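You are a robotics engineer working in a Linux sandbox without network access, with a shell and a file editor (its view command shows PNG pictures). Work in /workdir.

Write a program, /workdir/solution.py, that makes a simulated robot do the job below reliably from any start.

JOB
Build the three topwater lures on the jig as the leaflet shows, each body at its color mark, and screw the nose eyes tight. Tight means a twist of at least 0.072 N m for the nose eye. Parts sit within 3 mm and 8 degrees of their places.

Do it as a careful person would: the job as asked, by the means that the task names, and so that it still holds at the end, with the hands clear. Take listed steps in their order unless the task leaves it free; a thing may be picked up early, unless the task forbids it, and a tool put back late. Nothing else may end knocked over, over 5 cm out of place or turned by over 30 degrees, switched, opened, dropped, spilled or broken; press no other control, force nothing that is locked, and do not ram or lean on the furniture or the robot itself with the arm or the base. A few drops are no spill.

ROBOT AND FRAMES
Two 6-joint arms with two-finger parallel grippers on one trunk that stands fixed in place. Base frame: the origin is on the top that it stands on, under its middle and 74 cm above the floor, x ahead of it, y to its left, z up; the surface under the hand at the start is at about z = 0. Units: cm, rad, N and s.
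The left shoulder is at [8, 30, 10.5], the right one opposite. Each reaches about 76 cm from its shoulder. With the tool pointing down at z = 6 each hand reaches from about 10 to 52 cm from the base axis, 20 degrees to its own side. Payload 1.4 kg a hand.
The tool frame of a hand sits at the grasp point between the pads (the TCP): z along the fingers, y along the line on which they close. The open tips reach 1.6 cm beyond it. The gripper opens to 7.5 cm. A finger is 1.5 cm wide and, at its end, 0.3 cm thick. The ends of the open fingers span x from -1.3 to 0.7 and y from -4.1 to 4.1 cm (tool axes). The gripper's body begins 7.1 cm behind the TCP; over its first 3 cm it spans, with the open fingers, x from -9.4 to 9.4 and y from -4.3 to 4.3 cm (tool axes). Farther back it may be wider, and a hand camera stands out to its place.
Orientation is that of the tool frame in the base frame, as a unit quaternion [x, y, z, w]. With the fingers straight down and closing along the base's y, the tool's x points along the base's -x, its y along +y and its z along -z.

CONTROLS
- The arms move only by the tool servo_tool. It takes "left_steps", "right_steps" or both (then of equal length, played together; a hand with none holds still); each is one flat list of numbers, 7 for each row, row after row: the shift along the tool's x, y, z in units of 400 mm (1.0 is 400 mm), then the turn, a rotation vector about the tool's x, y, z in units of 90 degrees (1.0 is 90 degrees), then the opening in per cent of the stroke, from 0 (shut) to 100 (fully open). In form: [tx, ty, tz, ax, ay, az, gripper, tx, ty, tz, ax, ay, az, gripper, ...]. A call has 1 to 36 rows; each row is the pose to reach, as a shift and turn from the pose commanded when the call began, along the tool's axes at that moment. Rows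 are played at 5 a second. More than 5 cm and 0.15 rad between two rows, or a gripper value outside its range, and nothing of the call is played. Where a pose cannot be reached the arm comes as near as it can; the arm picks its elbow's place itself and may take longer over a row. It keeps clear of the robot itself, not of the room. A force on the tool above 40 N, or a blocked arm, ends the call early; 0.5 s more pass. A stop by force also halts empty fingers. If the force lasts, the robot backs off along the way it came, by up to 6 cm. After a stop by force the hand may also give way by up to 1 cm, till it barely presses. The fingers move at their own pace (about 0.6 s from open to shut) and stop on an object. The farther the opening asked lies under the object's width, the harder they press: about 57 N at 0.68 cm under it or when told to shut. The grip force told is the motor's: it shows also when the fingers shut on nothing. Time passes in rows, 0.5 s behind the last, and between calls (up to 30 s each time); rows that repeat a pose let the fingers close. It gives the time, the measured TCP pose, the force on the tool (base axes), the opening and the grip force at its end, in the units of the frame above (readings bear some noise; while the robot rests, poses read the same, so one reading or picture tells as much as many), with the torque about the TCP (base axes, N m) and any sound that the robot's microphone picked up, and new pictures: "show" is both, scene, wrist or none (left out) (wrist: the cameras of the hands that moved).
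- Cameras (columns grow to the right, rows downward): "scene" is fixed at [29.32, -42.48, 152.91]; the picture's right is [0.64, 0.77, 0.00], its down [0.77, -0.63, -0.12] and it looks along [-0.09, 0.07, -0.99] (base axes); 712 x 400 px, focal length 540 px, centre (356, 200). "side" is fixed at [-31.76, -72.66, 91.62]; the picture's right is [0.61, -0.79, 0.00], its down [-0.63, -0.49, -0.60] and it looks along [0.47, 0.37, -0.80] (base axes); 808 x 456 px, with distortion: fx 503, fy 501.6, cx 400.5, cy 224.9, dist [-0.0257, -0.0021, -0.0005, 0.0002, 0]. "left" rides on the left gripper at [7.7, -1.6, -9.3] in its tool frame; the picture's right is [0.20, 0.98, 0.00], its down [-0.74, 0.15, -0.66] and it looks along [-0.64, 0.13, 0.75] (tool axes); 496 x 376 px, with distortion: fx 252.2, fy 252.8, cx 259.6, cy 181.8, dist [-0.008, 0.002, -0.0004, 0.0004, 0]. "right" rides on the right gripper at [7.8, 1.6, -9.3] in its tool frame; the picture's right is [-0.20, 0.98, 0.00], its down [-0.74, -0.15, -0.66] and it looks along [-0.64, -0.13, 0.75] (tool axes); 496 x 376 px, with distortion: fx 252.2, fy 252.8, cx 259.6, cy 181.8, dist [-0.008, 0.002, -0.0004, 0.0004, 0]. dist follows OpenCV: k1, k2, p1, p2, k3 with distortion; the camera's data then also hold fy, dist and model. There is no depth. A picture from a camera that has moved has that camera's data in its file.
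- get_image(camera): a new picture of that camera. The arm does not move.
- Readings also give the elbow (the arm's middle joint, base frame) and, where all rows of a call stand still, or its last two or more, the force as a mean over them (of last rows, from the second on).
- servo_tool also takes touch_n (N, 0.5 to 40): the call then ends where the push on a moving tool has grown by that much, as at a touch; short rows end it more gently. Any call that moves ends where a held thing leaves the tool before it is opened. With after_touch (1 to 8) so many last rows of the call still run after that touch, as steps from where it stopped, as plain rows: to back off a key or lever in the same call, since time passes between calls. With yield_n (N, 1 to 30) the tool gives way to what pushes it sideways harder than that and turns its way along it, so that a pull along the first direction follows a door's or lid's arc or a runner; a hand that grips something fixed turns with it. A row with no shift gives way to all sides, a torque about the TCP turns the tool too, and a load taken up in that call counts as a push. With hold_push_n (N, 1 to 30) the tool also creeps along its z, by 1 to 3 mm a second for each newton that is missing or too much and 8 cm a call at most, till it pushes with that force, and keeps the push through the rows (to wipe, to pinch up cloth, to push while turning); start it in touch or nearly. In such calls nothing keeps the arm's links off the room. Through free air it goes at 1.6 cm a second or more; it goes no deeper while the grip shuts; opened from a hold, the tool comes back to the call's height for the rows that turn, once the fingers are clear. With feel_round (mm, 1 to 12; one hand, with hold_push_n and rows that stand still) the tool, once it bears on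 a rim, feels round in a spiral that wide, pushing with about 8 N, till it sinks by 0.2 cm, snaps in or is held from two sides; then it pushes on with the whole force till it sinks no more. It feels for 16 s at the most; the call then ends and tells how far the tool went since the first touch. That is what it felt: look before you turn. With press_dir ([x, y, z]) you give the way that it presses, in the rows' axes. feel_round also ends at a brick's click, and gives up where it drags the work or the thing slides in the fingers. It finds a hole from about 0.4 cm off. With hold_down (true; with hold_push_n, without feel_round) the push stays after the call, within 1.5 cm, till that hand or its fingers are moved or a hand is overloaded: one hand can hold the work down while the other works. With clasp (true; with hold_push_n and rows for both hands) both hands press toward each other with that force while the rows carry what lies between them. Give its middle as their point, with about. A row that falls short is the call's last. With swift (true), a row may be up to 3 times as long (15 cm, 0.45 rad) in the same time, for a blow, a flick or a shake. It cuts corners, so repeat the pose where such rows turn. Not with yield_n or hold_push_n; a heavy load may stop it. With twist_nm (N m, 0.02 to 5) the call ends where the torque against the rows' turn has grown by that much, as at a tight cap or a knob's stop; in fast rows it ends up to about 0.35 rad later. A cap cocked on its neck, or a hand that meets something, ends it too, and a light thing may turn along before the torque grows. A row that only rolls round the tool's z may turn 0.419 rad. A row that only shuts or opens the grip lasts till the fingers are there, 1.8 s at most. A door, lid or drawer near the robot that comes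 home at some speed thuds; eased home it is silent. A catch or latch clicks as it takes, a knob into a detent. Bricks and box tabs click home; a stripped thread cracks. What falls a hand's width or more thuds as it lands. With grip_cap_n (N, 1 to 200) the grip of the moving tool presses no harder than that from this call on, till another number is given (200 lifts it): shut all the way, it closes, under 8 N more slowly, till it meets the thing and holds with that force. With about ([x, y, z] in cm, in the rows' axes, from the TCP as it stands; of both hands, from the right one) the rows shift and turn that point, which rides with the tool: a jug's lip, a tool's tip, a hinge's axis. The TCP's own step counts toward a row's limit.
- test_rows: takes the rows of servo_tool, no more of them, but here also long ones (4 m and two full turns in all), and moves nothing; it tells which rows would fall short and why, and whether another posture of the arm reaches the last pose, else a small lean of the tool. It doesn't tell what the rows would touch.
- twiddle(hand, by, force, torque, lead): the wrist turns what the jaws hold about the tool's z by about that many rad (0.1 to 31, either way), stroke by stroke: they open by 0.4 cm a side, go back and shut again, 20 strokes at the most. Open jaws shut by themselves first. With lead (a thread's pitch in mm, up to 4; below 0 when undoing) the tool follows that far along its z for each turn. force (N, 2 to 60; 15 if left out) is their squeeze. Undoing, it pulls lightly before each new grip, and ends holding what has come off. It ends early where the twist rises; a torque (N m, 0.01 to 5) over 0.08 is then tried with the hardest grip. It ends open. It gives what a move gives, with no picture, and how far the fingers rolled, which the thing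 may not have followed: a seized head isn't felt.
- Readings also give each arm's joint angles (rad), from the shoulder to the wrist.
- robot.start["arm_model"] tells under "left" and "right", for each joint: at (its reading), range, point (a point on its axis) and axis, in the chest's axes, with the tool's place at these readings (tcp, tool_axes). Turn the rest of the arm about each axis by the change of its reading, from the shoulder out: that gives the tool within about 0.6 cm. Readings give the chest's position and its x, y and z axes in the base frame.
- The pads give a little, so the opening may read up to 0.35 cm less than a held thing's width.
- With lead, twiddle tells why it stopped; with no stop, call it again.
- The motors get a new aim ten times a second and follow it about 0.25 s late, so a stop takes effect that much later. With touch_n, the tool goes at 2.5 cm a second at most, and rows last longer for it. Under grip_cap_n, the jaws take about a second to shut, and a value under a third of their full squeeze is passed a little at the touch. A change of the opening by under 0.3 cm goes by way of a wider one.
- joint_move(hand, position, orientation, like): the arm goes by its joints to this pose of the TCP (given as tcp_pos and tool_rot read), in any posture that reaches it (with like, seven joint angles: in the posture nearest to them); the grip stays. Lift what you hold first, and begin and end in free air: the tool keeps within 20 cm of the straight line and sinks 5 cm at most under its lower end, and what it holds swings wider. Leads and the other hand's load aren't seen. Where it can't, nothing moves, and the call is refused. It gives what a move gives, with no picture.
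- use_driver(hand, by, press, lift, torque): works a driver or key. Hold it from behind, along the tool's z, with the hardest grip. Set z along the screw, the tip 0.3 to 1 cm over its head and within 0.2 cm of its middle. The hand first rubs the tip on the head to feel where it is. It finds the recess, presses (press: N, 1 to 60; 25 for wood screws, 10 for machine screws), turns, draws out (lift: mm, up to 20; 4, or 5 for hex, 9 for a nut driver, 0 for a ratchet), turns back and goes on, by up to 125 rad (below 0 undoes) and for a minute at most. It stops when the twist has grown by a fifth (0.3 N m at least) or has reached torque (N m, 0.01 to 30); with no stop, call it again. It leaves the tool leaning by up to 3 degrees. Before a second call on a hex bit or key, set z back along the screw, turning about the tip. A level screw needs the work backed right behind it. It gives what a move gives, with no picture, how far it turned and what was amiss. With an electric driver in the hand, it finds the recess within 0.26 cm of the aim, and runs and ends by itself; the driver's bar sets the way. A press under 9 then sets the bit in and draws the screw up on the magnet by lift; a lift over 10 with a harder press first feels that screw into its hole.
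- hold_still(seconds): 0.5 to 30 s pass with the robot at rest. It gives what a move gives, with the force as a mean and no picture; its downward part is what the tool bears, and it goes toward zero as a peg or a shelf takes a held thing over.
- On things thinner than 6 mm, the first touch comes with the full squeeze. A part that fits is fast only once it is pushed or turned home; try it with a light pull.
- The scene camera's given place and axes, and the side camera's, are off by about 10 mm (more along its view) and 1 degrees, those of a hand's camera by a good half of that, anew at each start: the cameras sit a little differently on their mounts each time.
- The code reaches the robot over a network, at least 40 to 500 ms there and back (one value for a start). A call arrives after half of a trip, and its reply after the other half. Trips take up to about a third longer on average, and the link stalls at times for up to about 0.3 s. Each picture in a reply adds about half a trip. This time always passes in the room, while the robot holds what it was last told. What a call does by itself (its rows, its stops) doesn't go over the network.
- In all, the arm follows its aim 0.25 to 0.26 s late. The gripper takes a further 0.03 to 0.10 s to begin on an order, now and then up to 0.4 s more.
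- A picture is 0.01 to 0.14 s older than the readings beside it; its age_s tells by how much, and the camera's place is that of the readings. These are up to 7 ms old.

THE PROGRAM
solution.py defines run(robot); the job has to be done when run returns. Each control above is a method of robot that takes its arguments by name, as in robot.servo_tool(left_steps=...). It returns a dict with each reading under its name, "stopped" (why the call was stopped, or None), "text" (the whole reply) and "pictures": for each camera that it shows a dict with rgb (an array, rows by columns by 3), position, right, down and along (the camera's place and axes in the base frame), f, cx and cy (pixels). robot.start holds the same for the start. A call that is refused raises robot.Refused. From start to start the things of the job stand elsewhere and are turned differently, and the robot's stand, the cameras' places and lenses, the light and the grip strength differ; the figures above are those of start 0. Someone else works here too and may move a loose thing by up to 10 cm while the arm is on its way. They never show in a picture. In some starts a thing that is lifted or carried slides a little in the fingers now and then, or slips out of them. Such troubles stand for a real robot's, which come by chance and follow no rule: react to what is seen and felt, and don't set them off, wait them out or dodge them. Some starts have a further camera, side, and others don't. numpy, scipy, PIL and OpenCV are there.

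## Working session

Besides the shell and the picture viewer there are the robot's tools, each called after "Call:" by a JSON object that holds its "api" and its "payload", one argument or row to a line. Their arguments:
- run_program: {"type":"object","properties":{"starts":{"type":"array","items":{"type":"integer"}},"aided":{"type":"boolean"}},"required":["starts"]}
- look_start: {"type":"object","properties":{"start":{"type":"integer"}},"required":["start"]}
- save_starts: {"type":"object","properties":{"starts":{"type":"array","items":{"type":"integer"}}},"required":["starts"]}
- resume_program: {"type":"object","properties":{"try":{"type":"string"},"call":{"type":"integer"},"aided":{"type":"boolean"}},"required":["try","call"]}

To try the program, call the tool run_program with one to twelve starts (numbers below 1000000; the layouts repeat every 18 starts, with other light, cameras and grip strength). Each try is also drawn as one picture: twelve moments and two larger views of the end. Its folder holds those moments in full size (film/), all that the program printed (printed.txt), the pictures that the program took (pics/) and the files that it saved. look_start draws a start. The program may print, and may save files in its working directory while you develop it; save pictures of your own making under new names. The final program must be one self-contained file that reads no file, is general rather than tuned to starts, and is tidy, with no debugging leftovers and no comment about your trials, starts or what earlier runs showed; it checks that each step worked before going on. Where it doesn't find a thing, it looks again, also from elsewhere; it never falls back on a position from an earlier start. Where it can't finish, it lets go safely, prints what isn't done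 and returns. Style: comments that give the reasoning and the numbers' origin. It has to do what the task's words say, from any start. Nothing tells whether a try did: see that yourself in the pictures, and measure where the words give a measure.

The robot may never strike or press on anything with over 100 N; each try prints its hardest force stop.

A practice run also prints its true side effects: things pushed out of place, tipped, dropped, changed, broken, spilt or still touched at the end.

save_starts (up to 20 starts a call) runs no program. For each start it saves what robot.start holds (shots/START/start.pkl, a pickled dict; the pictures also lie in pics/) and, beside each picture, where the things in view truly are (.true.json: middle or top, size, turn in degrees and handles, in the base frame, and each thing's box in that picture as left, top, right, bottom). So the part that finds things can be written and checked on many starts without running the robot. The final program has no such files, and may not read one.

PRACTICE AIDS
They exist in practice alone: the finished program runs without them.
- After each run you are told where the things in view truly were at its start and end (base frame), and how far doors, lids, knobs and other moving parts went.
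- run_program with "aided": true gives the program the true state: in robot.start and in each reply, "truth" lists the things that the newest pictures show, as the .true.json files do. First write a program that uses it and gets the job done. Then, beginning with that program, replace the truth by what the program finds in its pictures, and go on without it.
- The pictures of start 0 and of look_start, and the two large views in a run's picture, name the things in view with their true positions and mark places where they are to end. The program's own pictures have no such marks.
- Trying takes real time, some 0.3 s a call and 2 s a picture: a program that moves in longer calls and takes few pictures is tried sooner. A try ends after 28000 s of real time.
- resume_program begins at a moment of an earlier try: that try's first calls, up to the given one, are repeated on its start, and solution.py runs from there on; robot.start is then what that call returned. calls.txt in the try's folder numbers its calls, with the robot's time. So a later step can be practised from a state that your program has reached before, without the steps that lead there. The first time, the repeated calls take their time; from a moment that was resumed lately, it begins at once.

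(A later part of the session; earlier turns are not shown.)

```bash
cd /workdir; cat src/60_plan.py src/70_job.py
```

```text
# ---------------------------------------------------------------- where the hand may go

deg = np.radians


class Planner:
    """Keeps the hand clear of the parts and of the robot, and chooses grasps."""

    def __init__(self, arm, parts):
        self.arm, self.parts, self.survey, self.chain = arm, parts, arm.survey, arm.chain

    def world(self, part):
        return self.survey.block(part.host) @ part.place

    @staticmethod
    def balls(part):
        """Balls (centre, radius) that fill a part, in its frame."""
        z = np.arange(-TAIL if part.kind == "shaft" else 0, part.height + 0.01, 0.5)
        radius = np.where(z <= part.shape.height, part.shape.radius(z), 0.75 if part.kind == "eye" else ROD)
        out = [[0, 0, h, r] for h, r in zip(z, radius)]
        if part.kind == "propeller":
            out += [[x, 0, 0.5, 0.5] for x in (-1.9, -1.1, 1.1, 1.9)]
        return np.array(out, float)

    def obstacles(self, skip=()):
        out = [[[0, 0, z, 5.5 if z < 7 else 3] for z in range(0, 50, 3)]]       # the mast
        for part in self.parts:
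            if part.host in BLOCKS and part not in skip:
                balls = self.balls(part)
                out.append(np.c_[apply(self.world(part), balls[:, :3]), balls[:, 3]])
        return np.concatenate(out)

    def clearance(self, T, width, obstacles):
        """Gaps from the obstacles to the fingers and to the gripper's body, at least."""
        local = apply(inv(T), obstacles[:, :3])
        gaps = [((local @ hull[:, :3].T + hull[:, 3]).max(1) - obstacles[:, 3]).min()
                for hull in finger_hulls(width) + [BODY]]
        return min(gaps[:4]), gaps[4]

    def reachable(self, T):
        """Room in rad to the joints' limits; below zero also where the camera would meet the shoulder."""
        q = self.survey.angles(T)
        room = self.chain.room(q)
        if room > 0:
            # test_rows refuses poses with the camera within about 6.5 cm of the shoulder.
            shoulder = apply(shift(*self.chain.points[0]) @ spin(q[0] - self.chain.rest[0]),
                             self.chain.points[1] - self.chain.points[0])
            room = min(room, (norm(apply(T, CAMERA[:3, 3]) - shoulder) - 7.6) / 10)
        return room

    def margin(self, T, width, obstacles):
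        """How comfortable a pose is: 1 is enough, below 0 it is out of reach or touches something."""
        fingers, body = self.clearance(T, width, obstacles)
        gaps = min(fingers / 0.8, body / 1.0)
        return gaps if gaps < 0 else min(gaps, self.reachable(T) / 0.05)

    def at(self, r, bearing, z, yaw):
        """The least pitched pose at this place that is well in reach; only a pitched hand gets high or far."""
        p = np.r_[self.chain.points[0, :2] + r * np.array([np.cos(bearing), np.sin(bearing)]), z]
        for pitch in deg([0, 5, 10, 14, 18, 22, 26, 30, 35]):
            if self.reachable(pointing_down(p, yaw, pitch)) > 0.05:
                return pointing_down(p, yaw, pitch)
        return None

    def way_up(self, T, height):
        """Poses that lead from T straight up and then in to where the hand can swing round at that height."""
        way = []
        for z in np.arange(height, T[2, 3] + 0.5, -1.0):
            if self.reachable(shift(z=z - T[2, 3]) @ T) > 0.03:
                way.append(shift(z=z - T[2, 3]) @ T)
                break
        r, bearing = self.chain.polar(T[:3, 3])
        yaw = bearing + np.clip(wrap(heading(T) + np.pi - bearing), -0.5, 0.5)
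        for radius in np.arange(max(r, 17), 16, -3):
            above = self.at(radius, bearing, height, yaw)
            if above is not None:
                way.append(above)
                break
        # Tall things such as the leaflet stand beyond the work, so the hand swings within 28 cm.
        return way + ([self.at(28, bearing, height, yaw)] if r > 30 else [])

    def travel(self, T, **options):
        """Goes to T over all the parts; both ends must be free above."""
        arm = self.arm
        hang = max([1.6] + [norm(apply(p.place, self.balls(p)[0, :3])) for p in self.parts if p.host == "hand"])
        tops = [self.world(p)[2, 3] + p.height for p in self.parts if p.host in BLOCKS]
        height = max(tops) + hang + 1.5
        up, down = self.way_up(arm.pose, height), self.way_up(T, height)
        qa, qb = self.survey.angles(up[-1]), self.survey.angles(down[-1])
        n = int(np.abs(qb - qa).max() / 0.3) + 1
        arm.go(*up, *[self.survey.tool(qa + (qb - qa) * i / n) for i in range(1, n)], *down[::-1], T, **options)

    def grasp(self, part, goal, style):
        """Chooses how to take a part so that it can also be put on at goal, the pose of its foot.

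        Returns the tool's pose in the part's frame and the turn about the part's axis at the goal.
        """
        here, obstacles = self.world(part), self.obstacles(skip=[part])
        best = (-9, None, None)

        def yaws(T, turns):
            return [a for a in turns if abs(wrap(heading(T) + a - self.chain.polar(T[:3, 3])[1])) < 1.75]

        def rate(T, grip, lifts):
            tools = [shift(z=z) @ T @ grip for z in lifts]
            aside = abs(wrap(heading(tools[0]) + np.pi - self.chain.polar(T[:3, 3])[1]))
            return min(1, *(self.margin(tool, style.opening, obstacles) for tool in tools)) - 0.1 * aside

        circle = deg(np.arange(0, 360, 10))
        for pitch in deg(style.pitches):
            grips = {a: pointing_down(UP * style.height, a, pitch) for a in circle}
            taking = {a: rate(here, grips[a], (0, style.lift)) for a in yaws(here, circle)
                      if style.sides is None or np.abs(wrap(a - deg(style.sides), np.pi)).min() < 0.01}
            if max(taking.values(), default=-1) < 0:
                continue
            putting = {b: rate(goal, grips[b], style.travel) for b in yaws(goal, circle)}
            for a, first in taking.items():
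                for b, second in putting.items():
                    if part.kind == "shaft" and abs(wrap(b - a, np.pi)) > 0.01:     # the tail eye must meet the slot
                        continue
                    score = min(first, second) + 0.2 * max(first, second) - 0.5 * pitch
                    if score > best[0]:
                        best = (score, grips[a], b - a)
            if best[0] > 0.8:
                break
        LOG("grasp", part.kind, part.tint, round(best[0], 2), best[1] is not None and np.degrees([np.arccos(-best[1][2, 2]), wrap(heading(here @ best[1]) + np.pi), wrap(heading(goal @ best[1]) + best[2] + np.pi)]).round())  # DEV
        if best[0] < -0.1:
            raise Stuck(f"no way to take the {part.kind}")
        return best[1:]


# ---------------------------------------------------------------- the job

JIG_TOP = BLOCKS["jig"][2]
TIP = JIG_TOP + SHAFT_LENGTH

# The leaflet's steps 2 to 8: kind of part, its colour if it matters, and the mark that it goes to.
MARKS = ("green", "orange", "white")
STEPS = ([("shaft", None, m) for m in MARKS] + [("propeller", None, m) for m in MARKS] +
         [("bead", None, m) for m in MARKS] + [("body", m, m) for m in MARKS] + [("propeller", None, "orange")] +
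         [("head", c, m) for c, m in zip(("yellow", "black", "red"), MARKS)] + [("eye", None, m) for m in MARKS])


class Style:
    """How a kind of part is held.

    height: of the TCP over the part's foot; the fingertips reach 1.55 cm lower. lift: how far it is drawn
    straight up off its pin. travel: the heights over the goal that the hand must be able to take.
    sides: the hand's yaws to the part, in degrees, where not all will do.
    """

    def __init__(self, part):
        self.pitches, self.sides, self.lift, self.travel = (10, 15, 20, 25, 30, 35, 40), None, 3.5, (1.5, -2.5)
        self.height, self.opening, self.force = dict(
            shaft=(6.2, 2.4, 25), propeller=(1.05, 2.6, 25), bead=(1.05, 2.8, 25),
            body=(part.height - 1.3, 4.2, 25), head=(1.85, 4.2, 25), eye=(1.75, 2.8, 20))[part.kind]
        if part.kind == "shaft":
            self.lift, self.travel = 8.0, (0, 8.0)
        if part.kind == "propeller":
            self.sides = (0,)
        if part.kind == "eye":
            self.pitches, self.sides, self.lift, self.travel = (0, 3, 6, 10), (0, 10, -10, 20, -20), 2.0, (0.4, -1)


class Search:
    """Chooses where to poke next: a belief about the unseen offset of a hole, thinned by each miss."""

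    def __init__(self, spread, window):
        self.window = np.array(window)
        axes = [np.arange(-8, 9) * s / 2 for s in spread]
        self.grid = np.stack(np.meshgrid(*axes, indexing="ij"), -1)
        self.belief = (1 + ((self.grid / spread) ** 2).sum(-1) / 3) ** -3.0     # with long tails
        self.blur = 1.4 * self.window / spread

    def best(self):
        chance = gaussian_filter(self.belief, self.blur, mode="constant")
        return self.grid[np.unravel_index(chance.argmax(), chance.shape)]

    def missed(self, at):
        self.belief *= 1 - 0.9 * np.exp(-(((self.grid - at) / self.window) ** 4).sum(-1))


class Job:
    def __init__(self, robot):
        self.robot = robot
        self.parts = stock()
        self.arm = Arm(robot)
        self.survey, self.chain = self.arm.survey, self.arm.chain
        self.sight, self.plan = Sight(self.arm, self.parts), Planner(self.arm, self.parts)
        self.stacks = {mark: [] for mark in SLOTS}
        self.bias, self.known = None, []

    # ---- finding the blocks

    def view(self, name):
        """Looks at a whole block with the hand camera."""
        r, bearing = self.chain.polar(self.survey.block(name)[:3, 3])
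        T = self.plan.at(np.clip(r - 7, 16, 45), bearing, 15.5 if name == "jig" else 17, bearing)
        self.plan.travel(T, look=True)
        return self.sight.block(name)

    def survey_table(self):
        arm, rough = self.arm, {}
        self.sight.calibrate()
        picture = Picture(self.robot.start["pictures"]["scene"])
        for name in ("tall", "small", "jig"):
            rough[name] = find_from_above(picture, name, self.parts, lambda x, y, yaw: np.all(
                [x == x] + [np.hypot(x - p[0], y - p[1]) > 12 for p in rough.values()], 0))
            self.survey.reset(name, rough[name], [1.7, 1.7, 0.04])
        r, bearing = self.chain.polar(arm.pose[:3, 3])
        arm.jump(self.plan.at(r - 3, bearing, 17, bearing))
        for name in ("jig", "small", "tall"):
            if not self.view(name):
                raise Stuck("not found")
            if name == "jig":
                bias = self.survey.x[Survey.BLOCK[name]] - rough[name]
                for other in ("small", "tall"):
                    self.survey.reset(other, rough[other] + bias * [1, 1, 0], [1, 1, 0.04])

    def see(self, name):
        if not self.sight.block(name):
            raise Stuck(f"lost sight of the {name}")

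    # ---- taking a part

    def take(self, part, grip, style):
        arm, host = self.arm, part.host

        def tool(z):
            return shift(z=z) @ self.plan.world(part) @ grip

        # The open fingers pass down beside a shaft; other parts are looked at from just above.
        hover = 1.0 if part.kind == "shaft" else min(part.height - style.height + 2.3, style.lift)
        self.plan.travel(self.plan.way_up(tool(hover), tool(hover + (8 if part.kind == "shaft" else 4))[2, 3])[0], opening=style.opening, look=True)
        self.see(host)
        arm.go(tool(hover), settle=True, look=True)
        self.see(host)
        arm.creep(tool(0.3), step=0.8)
        arm.creep(tool(0))
        arm.fine(tool(0), tolerance=0.1, tries=3)
        arm.grip(0, grip_cap_n=style.force)
        arm.look()
        self.see(host)
        part.place, part.host = inv(arm.pose) @ self.plan.world(part), "hand"
        HELD(self, part, "gripped")  # DEV
        arm.creep(shift(z=2.0) @ arm.pose, step=0.6, look=True)
        HELD(self, part, "lifted")  # DEV

    # ---- putting it on

    def site(self, mark, z):
        return self.survey.block("jig") @ shift(*SLOTS[mark], z)

    def foot(self, part, mark):
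        """Where the held part's foot is, from the slot of a mark."""
        return (inv(self.site(mark, 0)) @ self.arm.pose @ part.place)[:3, 3]

    def leave(self, part, mark, z, opening, turn=0.0):
        self.arm.grip(opening)
        part.host, part.place = "jig", shift(*SLOTS[mark], z) @ spin(turn)
        self.stacks[mark].append(part)

    def insert(self, part, mark, turn, style):
        arm = self.arm

        def tool(z, off=(0, 0, 0)):
            return self.site(mark, JIG_TOP + z) @ shift(*off[:2]) @ spin(turn + off[2]) @ inv(part.place)

        self.plan.travel(tool(5), look=True)
        self.see("jig")
        HELD(self, part, "carried")  # DEV
        arm.go(tool(TAIL + 0.7), settle=True, look=True)
        self.see("jig")
        search = Search([0.07, 0.07, deg(4)], [0.09, 0.055, deg(5.5)])
        for attempt in range(30):
            off = search.best()
            arm.creep(tool(TAIL + 0.25, off))
            arm.fine(tool(TAIL + 0.2, off), part.place[:3, 3], 0.06, 3)
            arm.creep(tool(TAIL - 0.4, off), look=True)
            foot = self.foot(part, mark)
            LOG("poke", off, foot)  # DEV
            HELD(self, part, "poked")  # DEV
            if foot[2] < JIG_TOP + TAIL - 0.25:
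                break
            search.missed(np.r_[foot[:2], off[2]])
        else:
            raise Stuck("the shaft does not enter its slot")
        arm.creep(tool(-0.3, off))
        LOG("home", self.foot(part, mark))  # DEV
        self.leave(part, mark, JIG_TOP, style.opening)

    def lower_onto_tip(self, part, mark, tool, depth, offset=(0, 0)):
        """Lets the part down over the shaft's tip in short steps. Tells whether it got depth below it."""
        arm = self.arm
        for z in np.arange(0.6, -depth - 0.01, -0.3):
            arm.creep(shift(*offset) @ tool(TIP + z))
            if abs(z - 0.3) < 0.01:
                arm.fine(shift(*offset) @ tool(TIP + z), part.place[:3, 3], 0.07, 4)
            LOG("  down", round(z, 1), self.foot(part, mark), arm.reply["right_force"])  # DEV
            if self.foot(part, mark)[2] > TIP + z + 0.4:
                return False
        return True

    def thread(self, part, mark, turn, style):
        arm = self.arm

        def tool(z, more=0.0):
            return self.site(mark, z) @ spin(turn + more) @ inv(part.place)

        self.plan.travel(tool(TIP + style.travel[0]), settle=part.kind != "eye", look=True)
        self.see("jig")
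        HELD(self, part, "carried")  # DEV
        PROBE(self, part, mark, tool)  # DEV
        if part.kind == "eye":
            return self.screw(part, mark, tool, style)
        if not self.lower_onto_tip(part, mark, tool, 0.9):
            raise Stuck("missed")
        arm.look()  # DEV
        HELD(self, part, "threaded")  # DEV
        seat = JIG_TOP + sum(p.shape.height for p in self.stacks[mark])
        # Blades and painted eyes are turned as the leaflet's top view shows them, once the shaft guides the part.
        obstacles = self.plan.obstacles(skip=self.stacks[mark])
        more, low = 0.0, TIP - 2.0
        if part.kind in ("propeller", "head"):
            for option in sorted(wrap(-turn, np.pi) + np.array([-np.pi, 0, np.pi]), key=abs):
                if all(self.plan.margin(tool(low - 1, option * f), style.opening, obstacles) > 0.3 for f in (0.5, 1)):
                    more = option
                    break
        # It is led down till the tip nears the gripper's body, and slides the rest of the way.
        for z in np.arange(low, max(seat + 0.1, TIP - 6.0 - style.height), -0.4):
            if self.plan.margin(tool(z, more), style.opening, obstacles) < 0.6:
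                break
            low = z
        LOG("turn", np.degrees([turn, more]), low, seat)  # DEV
        middle = max(low, TIP - 3.0)
        arm.creep(tool(middle), step=0.7)
        if more:
            arm.trace([tool(middle, a) for a in np.linspace(0, more, int(abs(more) / 0.1) + 2)])
        arm.creep(tool(low, more), step=1.0, look=True)
        HELD(self, part, "low")  # DEV
        self.leave(part, mark, seat, style.opening, turn + more)

    def screw(self, part, mark, tool, style):
        arm = self.arm
        self.lower_onto_tip(part, mark, tool, 1.2)
        z = self.foot(part, mark)[2]
        bearing = self.chain.polar(tool(z)[:3, 3])[1]
        middle = wrap(bearing - heading(tool(z)) - np.pi)
        ends = middle + np.pi / 2, middle - np.pi / 2

        def hand(z, angle):
            pivot = self.site(mark, z + 0.5)[:3, 3]
            return pose(rotm(lean * np.array([np.sin(bearing), -np.cos(bearing), 0])), pivot) @ shift(*-pivot) @ tool(z, angle)

        def arc(z, a, b, step):
            return [hand(z, angle) for angle in np.linspace(a, b, int(abs(b - a) / step) + 2)]

        for lean in deg([0, 1, 2, 3, 4]):
            if min(self.plan.reachable(hand(z, a)) for a in ends) > 0.02:
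                break
        LOG("screw", z, np.degrees([middle, lean]))  # DEV
        arm.trace(arc(z - 0.3, 0, ends[1], 0.12))
        for stroke in range(14):
            level = z - 0.03 * min(stroke + 1, 8)
            arm.grip(2.6)
            arm.trace(arc(level, *ends[::-1], 0.3) + [hand(level, ends[0])], swift=True)
            arm.grip(0, grip_cap_n=200, look=stroke == 0)
            width = arm.width  # DEV
            try:
                arm.trace(arc(level - 0.25 * (stroke == 0), *ends, 0.12), twist_nm=0.14, look=stroke > 6)
                LOG("stroke", stroke, width, arm.width, self.foot(part, mark), arm.reply["right_moment"], (arm.aim - arm.q)[5].round(3))  # DEV
            except Stopped:
                angle = middle + wrap(heading(arm.pose) + np.pi - bearing)
                LOG("stop", stroke, width, arm.width, np.degrees(ends[0] - angle), self.foot(part, mark), arm.reply["right_moment"])  # DEV
                if stroke > 4:
                    break
        else:
            raise Stuck("the nose eye does not get tight")
        try:  # DEV
            arm.trace(arc(level, angle, angle - 0.4, 0.05), twist_nm=0.14, look=True)  # DEV
            LOG("again no stop", arm.reply["right_moment"], (arm.aim - arm.q)[5].round(3))  # DEV
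        except Stopped:  # DEV
            LOG("again", np.degrees(angle - middle - wrap(heading(arm.pose) + np.pi - bearing)), arm.reply["right_moment"])  # DEV
        way_back = arc(level, angle, middle, 0.12)
        self.leave(part, mark, z - 0.3, style.opening)
        arm.trace(way_back)

    def step(self, kind, colour, mark):
        free = [p for p in self.parts if p.kind == kind and p.host in ("tall", "small") and colour in (None, p.tint)]
        part = min(free, key=lambda p: self.chain.polar(self.plan.world(p)[:3, 3])[0])
        style = Style(part)
        grip, turn = self.plan.grasp(part, self.site(mark, JIG_TOP if kind == "shaft" else TIP), style)
        self.take(part, grip, style)
        (self.insert if kind == "shaft" else self.thread)(part, mark, turn, style)
```

```bash
cd /workdir; cat src/90_dev.py dev/full.py dev/build.sh dev/lib.py dev/view.py dev/hv.py dev/recs.py dev/t10.py dev/held.py dev/yaws.py dev/t8.py; ls runs; df -h . | tail -1
```

```text
import pickle, time
np.set_printoptions(precision=3, suppress=True, linewidth=170)
class Stream:
    def append(s, e):
        with open('log.pkl', 'ab') as f: pickle.dump(e, f)
DEV = dict(n=0, log=Stream(), robot=None, t=0, where={})
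def LOG(*a):
    with open('log.txt', 'a') as f: print(f"[{DEV['n']}]", *a, file=f)
def DRAW(picture, T, model, tag):
    DEV['log'].append(('draw', DEV['n'], tag, picture.project(apply(T, model(T)[0][:, 0]))))
class Spy:
    def __init__(s, r):
        s.r = r; s.Refused = r.Refused; DEV['robot'] = s; s.start = dict(r.start)
        s.truth = s.start.get('truth')
        DEV['log'].append(('start', 0, s.start)); LOG('wall', time.strftime('%H:%M:%S'))
    def __getattr__(s, k):
        def f(**kw):
            out = getattr(s.r, k)(**kw)
            DEV['n'] += 1; DEV['log'].append((k, DEV['n'], kw, out)); DEV['t'] = out.get('time', DEV['t'])
            if out.get('pictures') and 'truth' in out: s.truth = out['truth']
            extra = [l for l in out['text'].split('\n') if not l.startswith(('left_', 'right_', 'chest', 'time', 'right joints allow', 'left joints allow', 'taken'))]
            if extra: LOG(k, extra)
            return out
        return f
def TRUTH(name): return [t for t in DEV['robot'].truth if t['name'] == name]
def seed_from_truth(survey):
    j = TRUTH('lure jig')[0]; a = TRUTH('white lure body')[0]; p = TRUTH('propeller')
    by = np.radians(p[0]['yaw']); B = np.mean([t['centre'] for t in p], 0) + rotm([0, 0, by]) @ [-3.6, -3.65, 0]
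    for n, c, y in (('jig', j['centre'], j['yaw']), ('tall', a['centre'], a['yaw']), ('small', B, p[0]['yaw'])):
        survey.reset(n, [c[0], c[1], np.radians(y)], [1, 1, 0.04])

def T_(n): LOG(n, [(t['centre'], t['yaw'], t['tilt']) for t in TRUTH(n)])
def dev_run(robot, main):
    robot = Spy(robot)
    try: main(robot)
    except Exception:
        import traceback; LOG(traceback.format_exc()[-700:])
    LOG('wall', time.strftime('%H:%M:%S'), DEV['t'])
NAME = dict(shaft='shaft', propeller='propeller', bead='bead', body='body', head='head', eye='nose')
def near(name, p):
    c = [t for t in DEV['robot'].truth or [] if name in t['name']]
    return min(c, key=lambda t: norm(np.array(t['centre']) - p)) if c else None
def HELD(job, part, tag):
    """predicted centre vs truth, both relative to the jig (or the board at the pick)"""
    mid = 5.3 if part.kind == 'shaft' else part.height / 2
    P = apply(job.arm.pose @ part.place, [0, 0, mid]); j = near('jig', P)
    if j and tag not in ('gripped', 'lifted'): P = apply(shift(*j['centre'][:2]) @ spin(np.radians(j['yaw'])) @ inv(job.survey.block('jig')), P)
    t = near(NAME[part.kind], P)
    LOG('held', tag, part.kind, 'w', job.arm.width, t and ((np.array(t['centre']) - P).round(2), 'yaw', round(wrap(t['yaw'] - np.degrees(heading(job.arm.pose @ part.place)), 180)), 'tilt', t['tilt']))
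    DEV['log'].append(('held', DEV['n'], tag, part.kind, part.tint, part.height, part.place.copy(), job.arm.mount, job.arm.width, job.arm.pose, job.survey.block('jig')))
def PROBE(*a): pass

def main(robot):
    job = Job(robot)
    try:
        job.survey_table()
        for s in STEPS:
            LOG('STEP', s, DEV['t']); job.step(*s)
        job.plan.travel(job.plan.at(26, 0.3, 22, 0.3), opening=4, look=True)
        LOG('DONE')
    finally:
        job.arm.look(); robot.get_image(camera='scene')
def run(robot): dev_run(robot, main)
#!/bin/bash
# dev/build.sh exp  -> solution.py = src + dev tail
cd /workdir; cat src/[1-8]*.py src/90_dev.py dev/$1.py > solution.py; python3 -c "import ast;ast.parse(open('solution.py').read())"
import glob,pickle,sys
src=''.join(open(f).read() for f in sorted(glob.glob('/workdir/src/[1-8]*.py')))+open('/workdir/src/90_dev.py').read()
exec(compile(src,'src','exec'))
def LOG(*a): print(*a)
def start(s): return pickle.load(open(f'/workdir/shots/{s}/start.pkl','rb'))

def load(run):
    out=[]
    with open(f'/workdir/runs/{run}/log.pkl','rb') as f:
        while True:
            try: out.append(pickle.load(f))
            except EOFError: break
    return out[0] if len(out)==1 else out
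class Null:
    def append(s,e): pass
DEV['log']=Null()
"""python3 dev/view.py run out cols scale [crop x0,y0,x1,y1|-] calls...  (pictures of those calls, with overlays, turned upright)"""
import sys,pickle,cv2,numpy as np
sys.path.insert(0,'dev')
from zoom import save
run,cols,k,crop=sys.argv[1],int(sys.argv[2]),float(sys.argv[3]),sys.argv[4]
from lib import load
L=load(run);ims=[]
pics={e[1]:(e[3] if e[0]!='start' else e[2]).get('pictures',{}) for e in L if e[0] not in('draw','held')}
for a in sys.argv[5:] or [str(n) for n in pics if 'right' in pics[n]]:
    cam={'s':'scene','l':'left','d':'side'}.get(a[0],'right');n=int(a.strip('sldn'));im=pics[n][cam]['rgb']
    x0,y0,x1,y1=(0,0,im.shape[1],im.shape[0]) if crop=='-' else map(int,crop.split(','))
    z=cv2.resize(np.ascontiguousarray(im[y0:y1,x0:x1]),None,fx=k,fy=k,interpolation=cv2.INTER_CUBIC if k>1 else cv2.INTER_AREA)
    if cam=='right' and not a.endswith('n'):
        for e in L:
            if e[0]=='draw' and e[1]==n:
                for p in e[3]:
                    if np.abs(p).max()<2000: cv2.circle(z,tuple(((p-[x0,y0]+.5)*k*16-8).astype(int)),12,(0,255,255),-1,cv2.LINE_AA,4)
    if cam in('right','left'): z=np.ascontiguousarray(z[::-1,::-1])
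    cv2.putText(z,a,(3,14),0,.5,(255,255,0));ims.append(z)
save('pics/a.png',ims,cols)
"""hv.py kind tags(comma) k crop runs... : held pictures"""
import sys; sys.path.insert(0,'dev')
from lib import *
from zoom import save
kind,tags,k,crop=sys.argv[1],sys.argv[2].split(','),float(sys.argv[3]),list(map(int,sys.argv[4].split(',')));ims=[]
for run in sys.argv[5:]:
    run,_,idx=run.partition(':'); L=load(run); last=None; cnt=-1
    for e in L:
        if e[0] not in('draw','held','start') and 'right' in e[3].get('pictures',{}): last=e[3]['pictures']['right']['rgb']
        if e[0]=='held' and e[3]==kind:
            cnt+=e[2]=='gripped'
            if e[2] in tags and str(cnt) in (idx or '0123'):
                z=np.ascontiguousarray(cv2.resize(np.ascontiguousarray(last[crop[1]:crop[3],crop[0]:crop[2]]),None,fx=k,fy=k,interpolation=cv2.INTER_CUBIC)[::-1,::-1])
                cv2.putText(z,f'{run[-2:]} {e[1]} {e[2]}',(3,14),0,.5,(255,255,0));ims.append(z)
save('pics/a.png',ims,int(1600/ims[0].shape[1]))
import sys; sys.path.insert(0,'/workdir/dev')
from lib import *
def records(run):
    last=None;out=[]
    for e in load(run):
        if e[0] not in('draw','held','start') and 'right' in e[3].get('pictures',{}): last=e[3]
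        if e[0]=='held': out.append(dict(zip('_ n tag kind tint height place mount width pose jig'.split(),e),pic=last['pictures']['right'],truth=last.get('truth'),run=run))
    return out
class Fake: pass
def sight_of(r,parts=()):
    a=Fake();a.mount,a.width,a.picture,a.survey=r['mount'],r['width'],Picture(r['pic']),None
    return Sight(a,list(parts))
if __name__=='__main__':
    R=[r for d in sorted(glob.glob(f'runs/{sys.argv[1]}_*')) for r in records(d[5:])]
    pickle.dump(R,open(f'/tmp/recs{sys.argv[1]}.pkl','wb')); print(len(R))
from recs import *
R=pickle.load(open('/tmp/recs017.pkl','rb'))
def fit(r,tint):
    part=[p for p in stock() if p.kind==r['kind'] and p.tint==r['tint']][0];part.place=r['place'];part.host='hand'
    s=sight_of(r,[part]);arm=s.arm
    def model(T):
        e=part_edges(part,inv(T)[:3,3]);e=e[s.in_view(apply(arm.mount@T,e[:,0]),part)]
        return e,np.tile(TINT[tint or part.tint or 'any'],(len(e),1))
    A=pose(part.place[:3,:3]@spin(-heading(part.place)+0)[:3,:3])
    prior=np.diag(np.r_[.15,.1,.03,.01,.01,.01]**2)
    d,I,g,c=fit_edges(arm.picture,model,lambda d:inv(arm.mount)@motion(d)@part.place,prior,(5,4,3,2,2))
    mid=5.3 if part.kind=='shaft' else part.height/2
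    return d,g,c,apply(motion(d)@part.place,[0,0,mid])-apply(part.place,[0,0,mid]),apply(part.place,[0,0,mid])
for tint in (None,'any'):
  res={}
  for r in R:
    if r['tag'] not in('gripped','lifted','carried'): continue
    d,g,c,dm,P=fit(r,tint); e=np.full(3,np.nan)
    if r['tag']=='carried':
        j=[t for t in r['truth'] if t['name']=='lure jig']
        if j:
            W=shift(*j[0]['centre'][:2])@spin(np.radians(j[0]['yaw']))@inv(r['jig'])@r['pose']
            c_=[apply(inv(W),t['centre'])-P for t in r['truth'] if NAME[r['kind']] in t['name']]
            if c_ and min(map(norm,c_))<1: e=min(c_,key=norm)
    res.setdefault((r['kind'],r['tint']),{}).setdefault(r['tag'],[]).append(np.r_[dm[:2],g/c,c,e,r['place'][1,3]])
  print(tint)
  for k,v in res.items():
    n=min(map(len,v.values()));G,Lf,C=(np.array(v[t][:n]) for t in('gripped','lifted','carried'))
    print(k,n,'mean',C[:,:2].mean(0).round(2),'sd',C[:,:2].std(0).round(2),'C-G',(C-G)[:,:2].std(0).round(2),'in',np.percentile(C[:,2],[0,50]).round(2),int(C[:,3].mean()),'true',np.nanmean(C[:,4:7],0).round(2),np.nanstd(C[:,4:7],0).round(2),'res',np.nanstd(C[:,4:6]-C[:,:2],0).round(2),'y',(C[:,7]+C[:,1]).mean().round(2),(C[:,7]+C[:,1]).std().round(2))
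import sys,re,glob,numpy as np
for d in sorted(glob.glob(f'runs/{sys.argv[1]}_*')):
    out=[];stat={}
    for l in open(d+'/log.txt'):
        m=re.match(r"\[(\d+)\] held (\w+) (\w+) w ([\d.]+) \(array\(\[(.*)\]\), 'yaw', (-?\d+), 'tilt', (\d+)",l)
        if not m or m[2] in('gripped','lifted'): continue
        e=np.array(m[5].replace(' ','').split(','),float)
        if np.abs(e).max()>3: continue
        stat.setdefault(m[3],[]).append(e)
        if np.abs(e).max()>0.2 or int(m[7])>3 or abs(int(m[6]))>6: out.append(f"{m[1]}:{m[2]} {m[3]} {e} y{m[6]} t{m[7]}")
    print(d[5:],{k[:4]:np.sqrt(np.mean(np.square(v),0)).round(2).tolist() for k,v in stat.items()}); print('   ',' | '.join(out)[:1500])
import sys; sys.path.insert(0,'dev')
from lib import *
import re
for run in sys.argv[1:]:
    steps={int(m[1]):m[2][:2]+m[3][0] for m in re.finditer(r"\[(\d+)\] STEP \('(\w+)', \S+, '(\w+)'",open(f'runs/{run}/log.txt').read())}
    H={};cur='';tag='';L=load(run);J=[t for t in L[0][2]['truth'] if t['name']=='lure jig'][0];JT=shift(*J['centre'][:2])@spin(np.radians(J['yaw']))
    for e in L[1:]:
        if e[0] in('draw','held'): continue
        cur=steps.get(e[1]-1,cur)
        if not e[3].get('pictures'): continue
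        for t in e[3].get('truth') or []:
            p=apply(inv(JT),t['centre'])
            for m,xy in SLOTS.items():
                if norm(p[:2]-xy)<.5 and any(k in t['name'] for k in('shaft','prop','head')):
                    k=m[0]+'-'+t['name'].split()[-1][:4]+('2' if 'prop' in t['name'] and any(a[:2]=='bo' for n,a in steps.items() if n<e[1]) and p[2]>8 else '')
                    y=int(round(wrap(t['yaw']-J['yaw'],180)));h=H.setdefault(k,[])
                    if not h or abs(h[-1][0]-y)>1: h.append((y,cur,e[1],p[2]))
    print(run)
    for k in sorted(H): print('  ',k,' '.join(f'{y}@{c}{n}'+(f'(z{z:.0f})' if 'prop' in k else '') for y,c,n,z in H[k]))
from lib import *
import lib,json
class R: pass
def setup(s):
    r=R();r.start=start(s);job=Job(r)
    th=json.load(open(f'shots/{s}/pics/000_scene.true.json'))['things'];r.truth=th;DEV['robot']=r;seed_from_truth(job.survey);return job
if __name__=='__main__':
  for s in map(int,sys.argv[1:]):
    job=setup(s);out=[];lib.LOG=lambda *a:out.append(f'{a[1][:2]} {a[3]} {a[4] is not False and a[4].astype(int).tolist()}'.replace(', ',','));t=time.time()
    for kind,colour,mark in STEPS:
        free=[p for p in job.parts if p.kind==kind and p.host in("tall","small") and colour in(None,p.tint)]
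        part=min(free,key=lambda p:job.chain.polar(job.plan.world(p)[:3,3])[0])
        try: job.plan.grasp(part,job.site(mark,JIG_TOP if kind=='shaft' else TIP),Style(part))
        except Stuck: pass
        part.host,part.place='jig',shift(*SLOTS[mark],JIG_TOP+sum(p.shape.height for p in job.stacks[mark]));job.stacks[mark].append(part)
    print(s,round(time.time()-t),' | '.join(o for o in out if float(o.split()[1])<0.85 or s==0))
002_start1
003_start0
004_start0
005_start1
006_start0
006_start13
006_start16
006_start3
008_start0
008_start3
009_start0
010_start0
011_start0
012_start0
013_start0
014_start0
015_start0
016_start0
016_start13
016_start3
017_start18
017_start19
017_start20
017_start21
017_start22
017_start23
017_start24
017_start25
017_start26
017_start32
017_start34
017_start35
/dev/vda        252G  3.4G   78G   5% /
```

View /workdir/start0/pics/000_side.png

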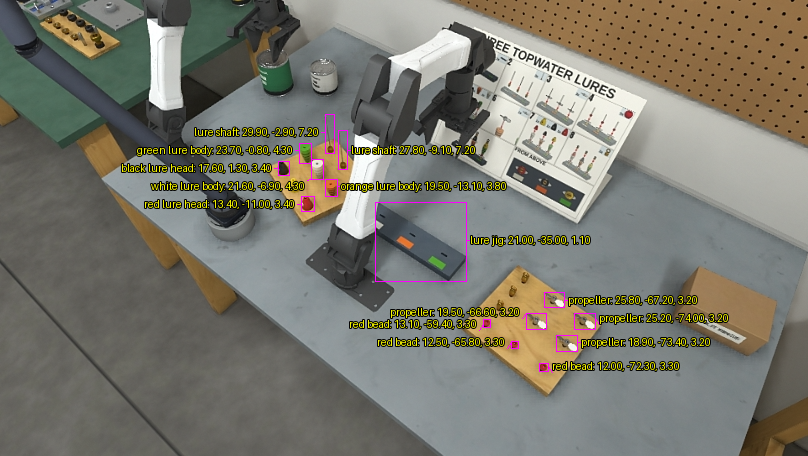

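```bash
cd /workdir; ls runs/017_start19 runs/017_start19/film; grep -v "held\|fine" runs/017_start19/log.txt | sed -n '1,60p' | cut -c1-200; cat dev/join.py dev/zoom.py
```

```text
runs/017_start19:
calls.txt
film
film.png
log.pkl
log.txt
pics
printed.txt
solution.py

runs/017_start19/film:
00_0s.png
01_53s.png
02_92s.png
03_144s.png
04_207s.png
05_290s.png
06_361s.png
07_502s.png
08_695s.png
09_858s.png
10_1017s.png
11_1083s.png
[0] wall 17:56:58
[0] above tall (np.float64(11.685615737002243), array([19.5  , -6.7  ,  4.634]))
[0] above small (np.float64(11.38033753767457), array([ 32.5  , -63.5  ,   5.079]))
[0] above jig (np.float64(7.640535423617824), array([ 23.   , -35.2  ,   4.677]))
[2] block jig 121/141 px 26.4 surprise 1.7 d [ 2.077 -0.268 -0.027 -0.019  0.017 -0.02 ]
[3] block small 200/230 px 11.4 surprise 3.2 d [-0.106 -0.038 -0.282  0.012 -0.012  0.071]
[4] block tall 247/315 px 10.8 surprise 0.9 d [-0.584 -0.519  0.098  0.003  0.001  0.015]
[4] STEP ('shaft', None, 'green') 30.9
[4] grasp shaft brass 1.02 [10. -5.  0.]
[5] block tall 79/79 px 4.4 surprise 0.7 d [-0.08  -0.051  0.011  0.004  0.006  0.001]
[6] block tall 92/93 px 2.3 surprise 2.1 d [-0.106 -0.014  0.015  0.001  0.003  0.004]
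[13] block tall 90/91 px 0.6 surprise 12.4 d [ 0.051  0.073  0.001 -0.001  0.    -0.   ]
[15] block jig 100/103 px 3.2 surprise 1.4 d [-0.105  0.084  0.031 -0.    -0.001 -0.005]
[16] block jig 105/106 px 0.9 surprise 4.2 d [ 0.012 -0.055  0.014 -0.002  0.001  0.004]
[21] poke [0. 0. 0.] [-0.014  0.042  3.224]
[22] home [ 0.062 -0.029  2.201]
[23] STEP ('shaft', None, 'orange') 62.8
[23] grasp shaft brass 1.03 [10. 15. 20.]
[24] block tall 72/73 px 1.5 surprise 1.2 d [-0.041 -0.033  0.018  0.003 -0.004 -0.   ]
[25] block tall 90/97 px 1.4 surprise 0.4 d [-0.01   0.007  0.025  0.     0.002 -0.001]
[32] block tall 92/102 px 0.6 surprise 8.4 d [-0.051  0.043 -0.021 -0.002 -0.     0.   ]
[34] block jig 174/176 px 1.6 surprise 1.2 d [-0.051  0.021 -0.001  0.001 -0.001 -0.004]
[35] block jig 190/190 px 0.8 surprise 1.5 d [ 0.012 -0.034  0.004 -0.001 -0.     0.002]
[40] poke [0. 0. 0.] [-0.075 -0.055  3.536]
[45] poke [0.    0.035 0.   ] [-0.051  0.023  3.186]
[46] home [ 0.068 -0.05   2.151]
[47] STEP ('shaft', None, 'white') 100.3
[47] grasp shaft brass 1.06 [10. 34. 40.]
[48] block tall 45/46 px 1.4 surprise 0.7 d [-0.003 -0.03   0.042  0.002  0.002 -0.002]
[49] block tall 61/63 px 1.4 surprise 1.6 d [-0.02  -0.055 -0.04   0.001  0.     0.002]
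[55] block tall 61/62 px 0.6 surprise 5.0 d [-0.     0.055  0.004 -0.001 -0.001 -0.   ]
[57] block jig 82/84 px 1.6 surprise 0.7 d [-0.04   0.022  0.012  0.    -0.001 -0.002]
[58] block jig 91/91 px 0.8 surprise 0.9 d [ 0.031 -0.     0.024  0.    -0.     0.001]
[63] poke [0. 0. 0.] [-0.106  0.154  3.602]
[68] poke [0. 0. 0.] [-0.028 -0.045  3.287]
[69] home [ 0.052 -0.06   2.227]
[70] STEP ('propeller', None, 'green') 136.0
[70] grasp propeller None 1.08 [ 10. -72. -40.]
[71] block small 108/134 px 1.6 surprise 1.0 d [ 0.011 -0.053 -0.002 -0.004 -0.     0.002]
[72] block small 109/141 px 1.0 surprise 1.5 d [ 0.035  0.034  0.008 -0.001  0.001 -0.001]
[78] block small 103/132 px 0.8 surprise 0.8 d [ 0.01  -0.018  0.019 -0.001 -0.001  0.   ]
[80] block jig 65/72 px 1.4 surprise 1.6 d [ 0.009  0.075 -0.039 -0.002  0.001 -0.002]
[81]   down 0.6 [ 0.028 -0.155 14.825] [1.5, -2.5, 2.6]
[83]   down 0.3 [-0.032 -0.005 14.468] [-0.6, 0.1, -3.2]
[84]   down 0.0 [ 0.037 -0.043 14.197] [2.9, -1.9, 1.8]
[85]   down -0.3 [-0.075 -0.106 13.867] [3.6, -2.9, 3.6]
[86]   down -0.6 [ 0.017  0.051 13.639] [-1.6, -1.1, 2.5]
[87]   down -0.9 [-0.06  -0.078 13.227] [1.6, -1.1, 1.2]
[88] turn [ 50. -50.] 7.799999999999995 3.62
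[92] STEP ('propeller', None, 'orange') 172.3
[92] grasp propeller None 1.07 [ 10. -72. -20.]
[93] block small 128/153 px 1.4 surprise 1.2 d [-0.015 -0.043 -0.028 -0.004  0.001  0.002]
[94] block small 124/145 px 1.1 surprise 3.0 d [ 0.013  0.045 -0.047  0.002 -0.001 -0.002]
[99] block small 107/125 px 0.9 surprise 6.8 d [ 0.032  0.073  0.035 -0.    -0.001 -0.001]
[101] block jig 110/126 px 1.2 surprise 0.7 d [ 0.006  0.021 -0.044 -0.002 -0.    -0.   ]
[102]   down 0.6 [-0.028 -0.166 14.732] [1.9, -0.7, 1.6]
[107]   down 0.3 [-0.039 -0.101 14.342] [1.5, -0.8, 2.6]
[108]   down 0.0 [-0.02  -0.223 14.11 ] [3.0, -0.6, 3.0]
[109]   down -0.3 [-0.016 -0.057 13.956] [2.2, -0.7, 2.3]
[110]   down -0.6 [-0.039 -0.097 13.564] [-0.4, -0.6, 2.3]
import sys,cv2,numpy as np
sys.path.insert(0,'dev')
from zoom import save
save('pics/a.png',[cv2.imread(f'/tmp/{i}.png')[...,::-1] for i in sys.argv[2:]],int(sys.argv[1]))
import cv2,numpy as np
def zoom(img,box,k,grid=10,gamma=1.0):
    x0,y0,x1,y1=box
    c=np.ascontiguousarray(img[y0:y1,x0:x1]); c=(255*(c/255.)**gamma).astype(np.uint8)
    z=cv2.resize(c,None,fx=k,fy=k,interpolation=cv2.INTER_CUBIC)
    if grid:
        for x in range((x0//grid+1)*grid,x1,grid):
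            X=int((x-x0+.5)*k); cv2.line(z,(X,0),(X,8),(255,255,0),1)
            if x%(2*grid)==0: cv2.putText(z,str(x),(X-12,20),0,0.4,(255,255,0))
        for y in range((y0//grid+1)*grid,y1,grid):
            Y=int((y-y0+.5)*k); cv2.line(z,(0,Y),(8,Y),(255,255,0),1)
            if y%(2*grid)==0: cv2.putText(z,str(y),(10,Y+4),0,0.4,(255,255,0))
    return z
def save(name,ims,cols=None):
    if not isinstance(ims,list): ims=[ims]
    cols=cols or len(ims)
    h=max(i.shape[0] for i in ims);w=max(i.shape[1] for i in ims)
    W=np.zeros((h*((len(ims)+cols-1)//cols),w*min(cols,len(ims)),3),np.uint8)
    for n,i in enumerate(ims): W[h*(n//cols):h*(n//cols)+i.shape[0],w*(n%cols):w*(n%cols)+i.shape[1]]=i
    cv2.imwrite(name,W[...,::-1])
```

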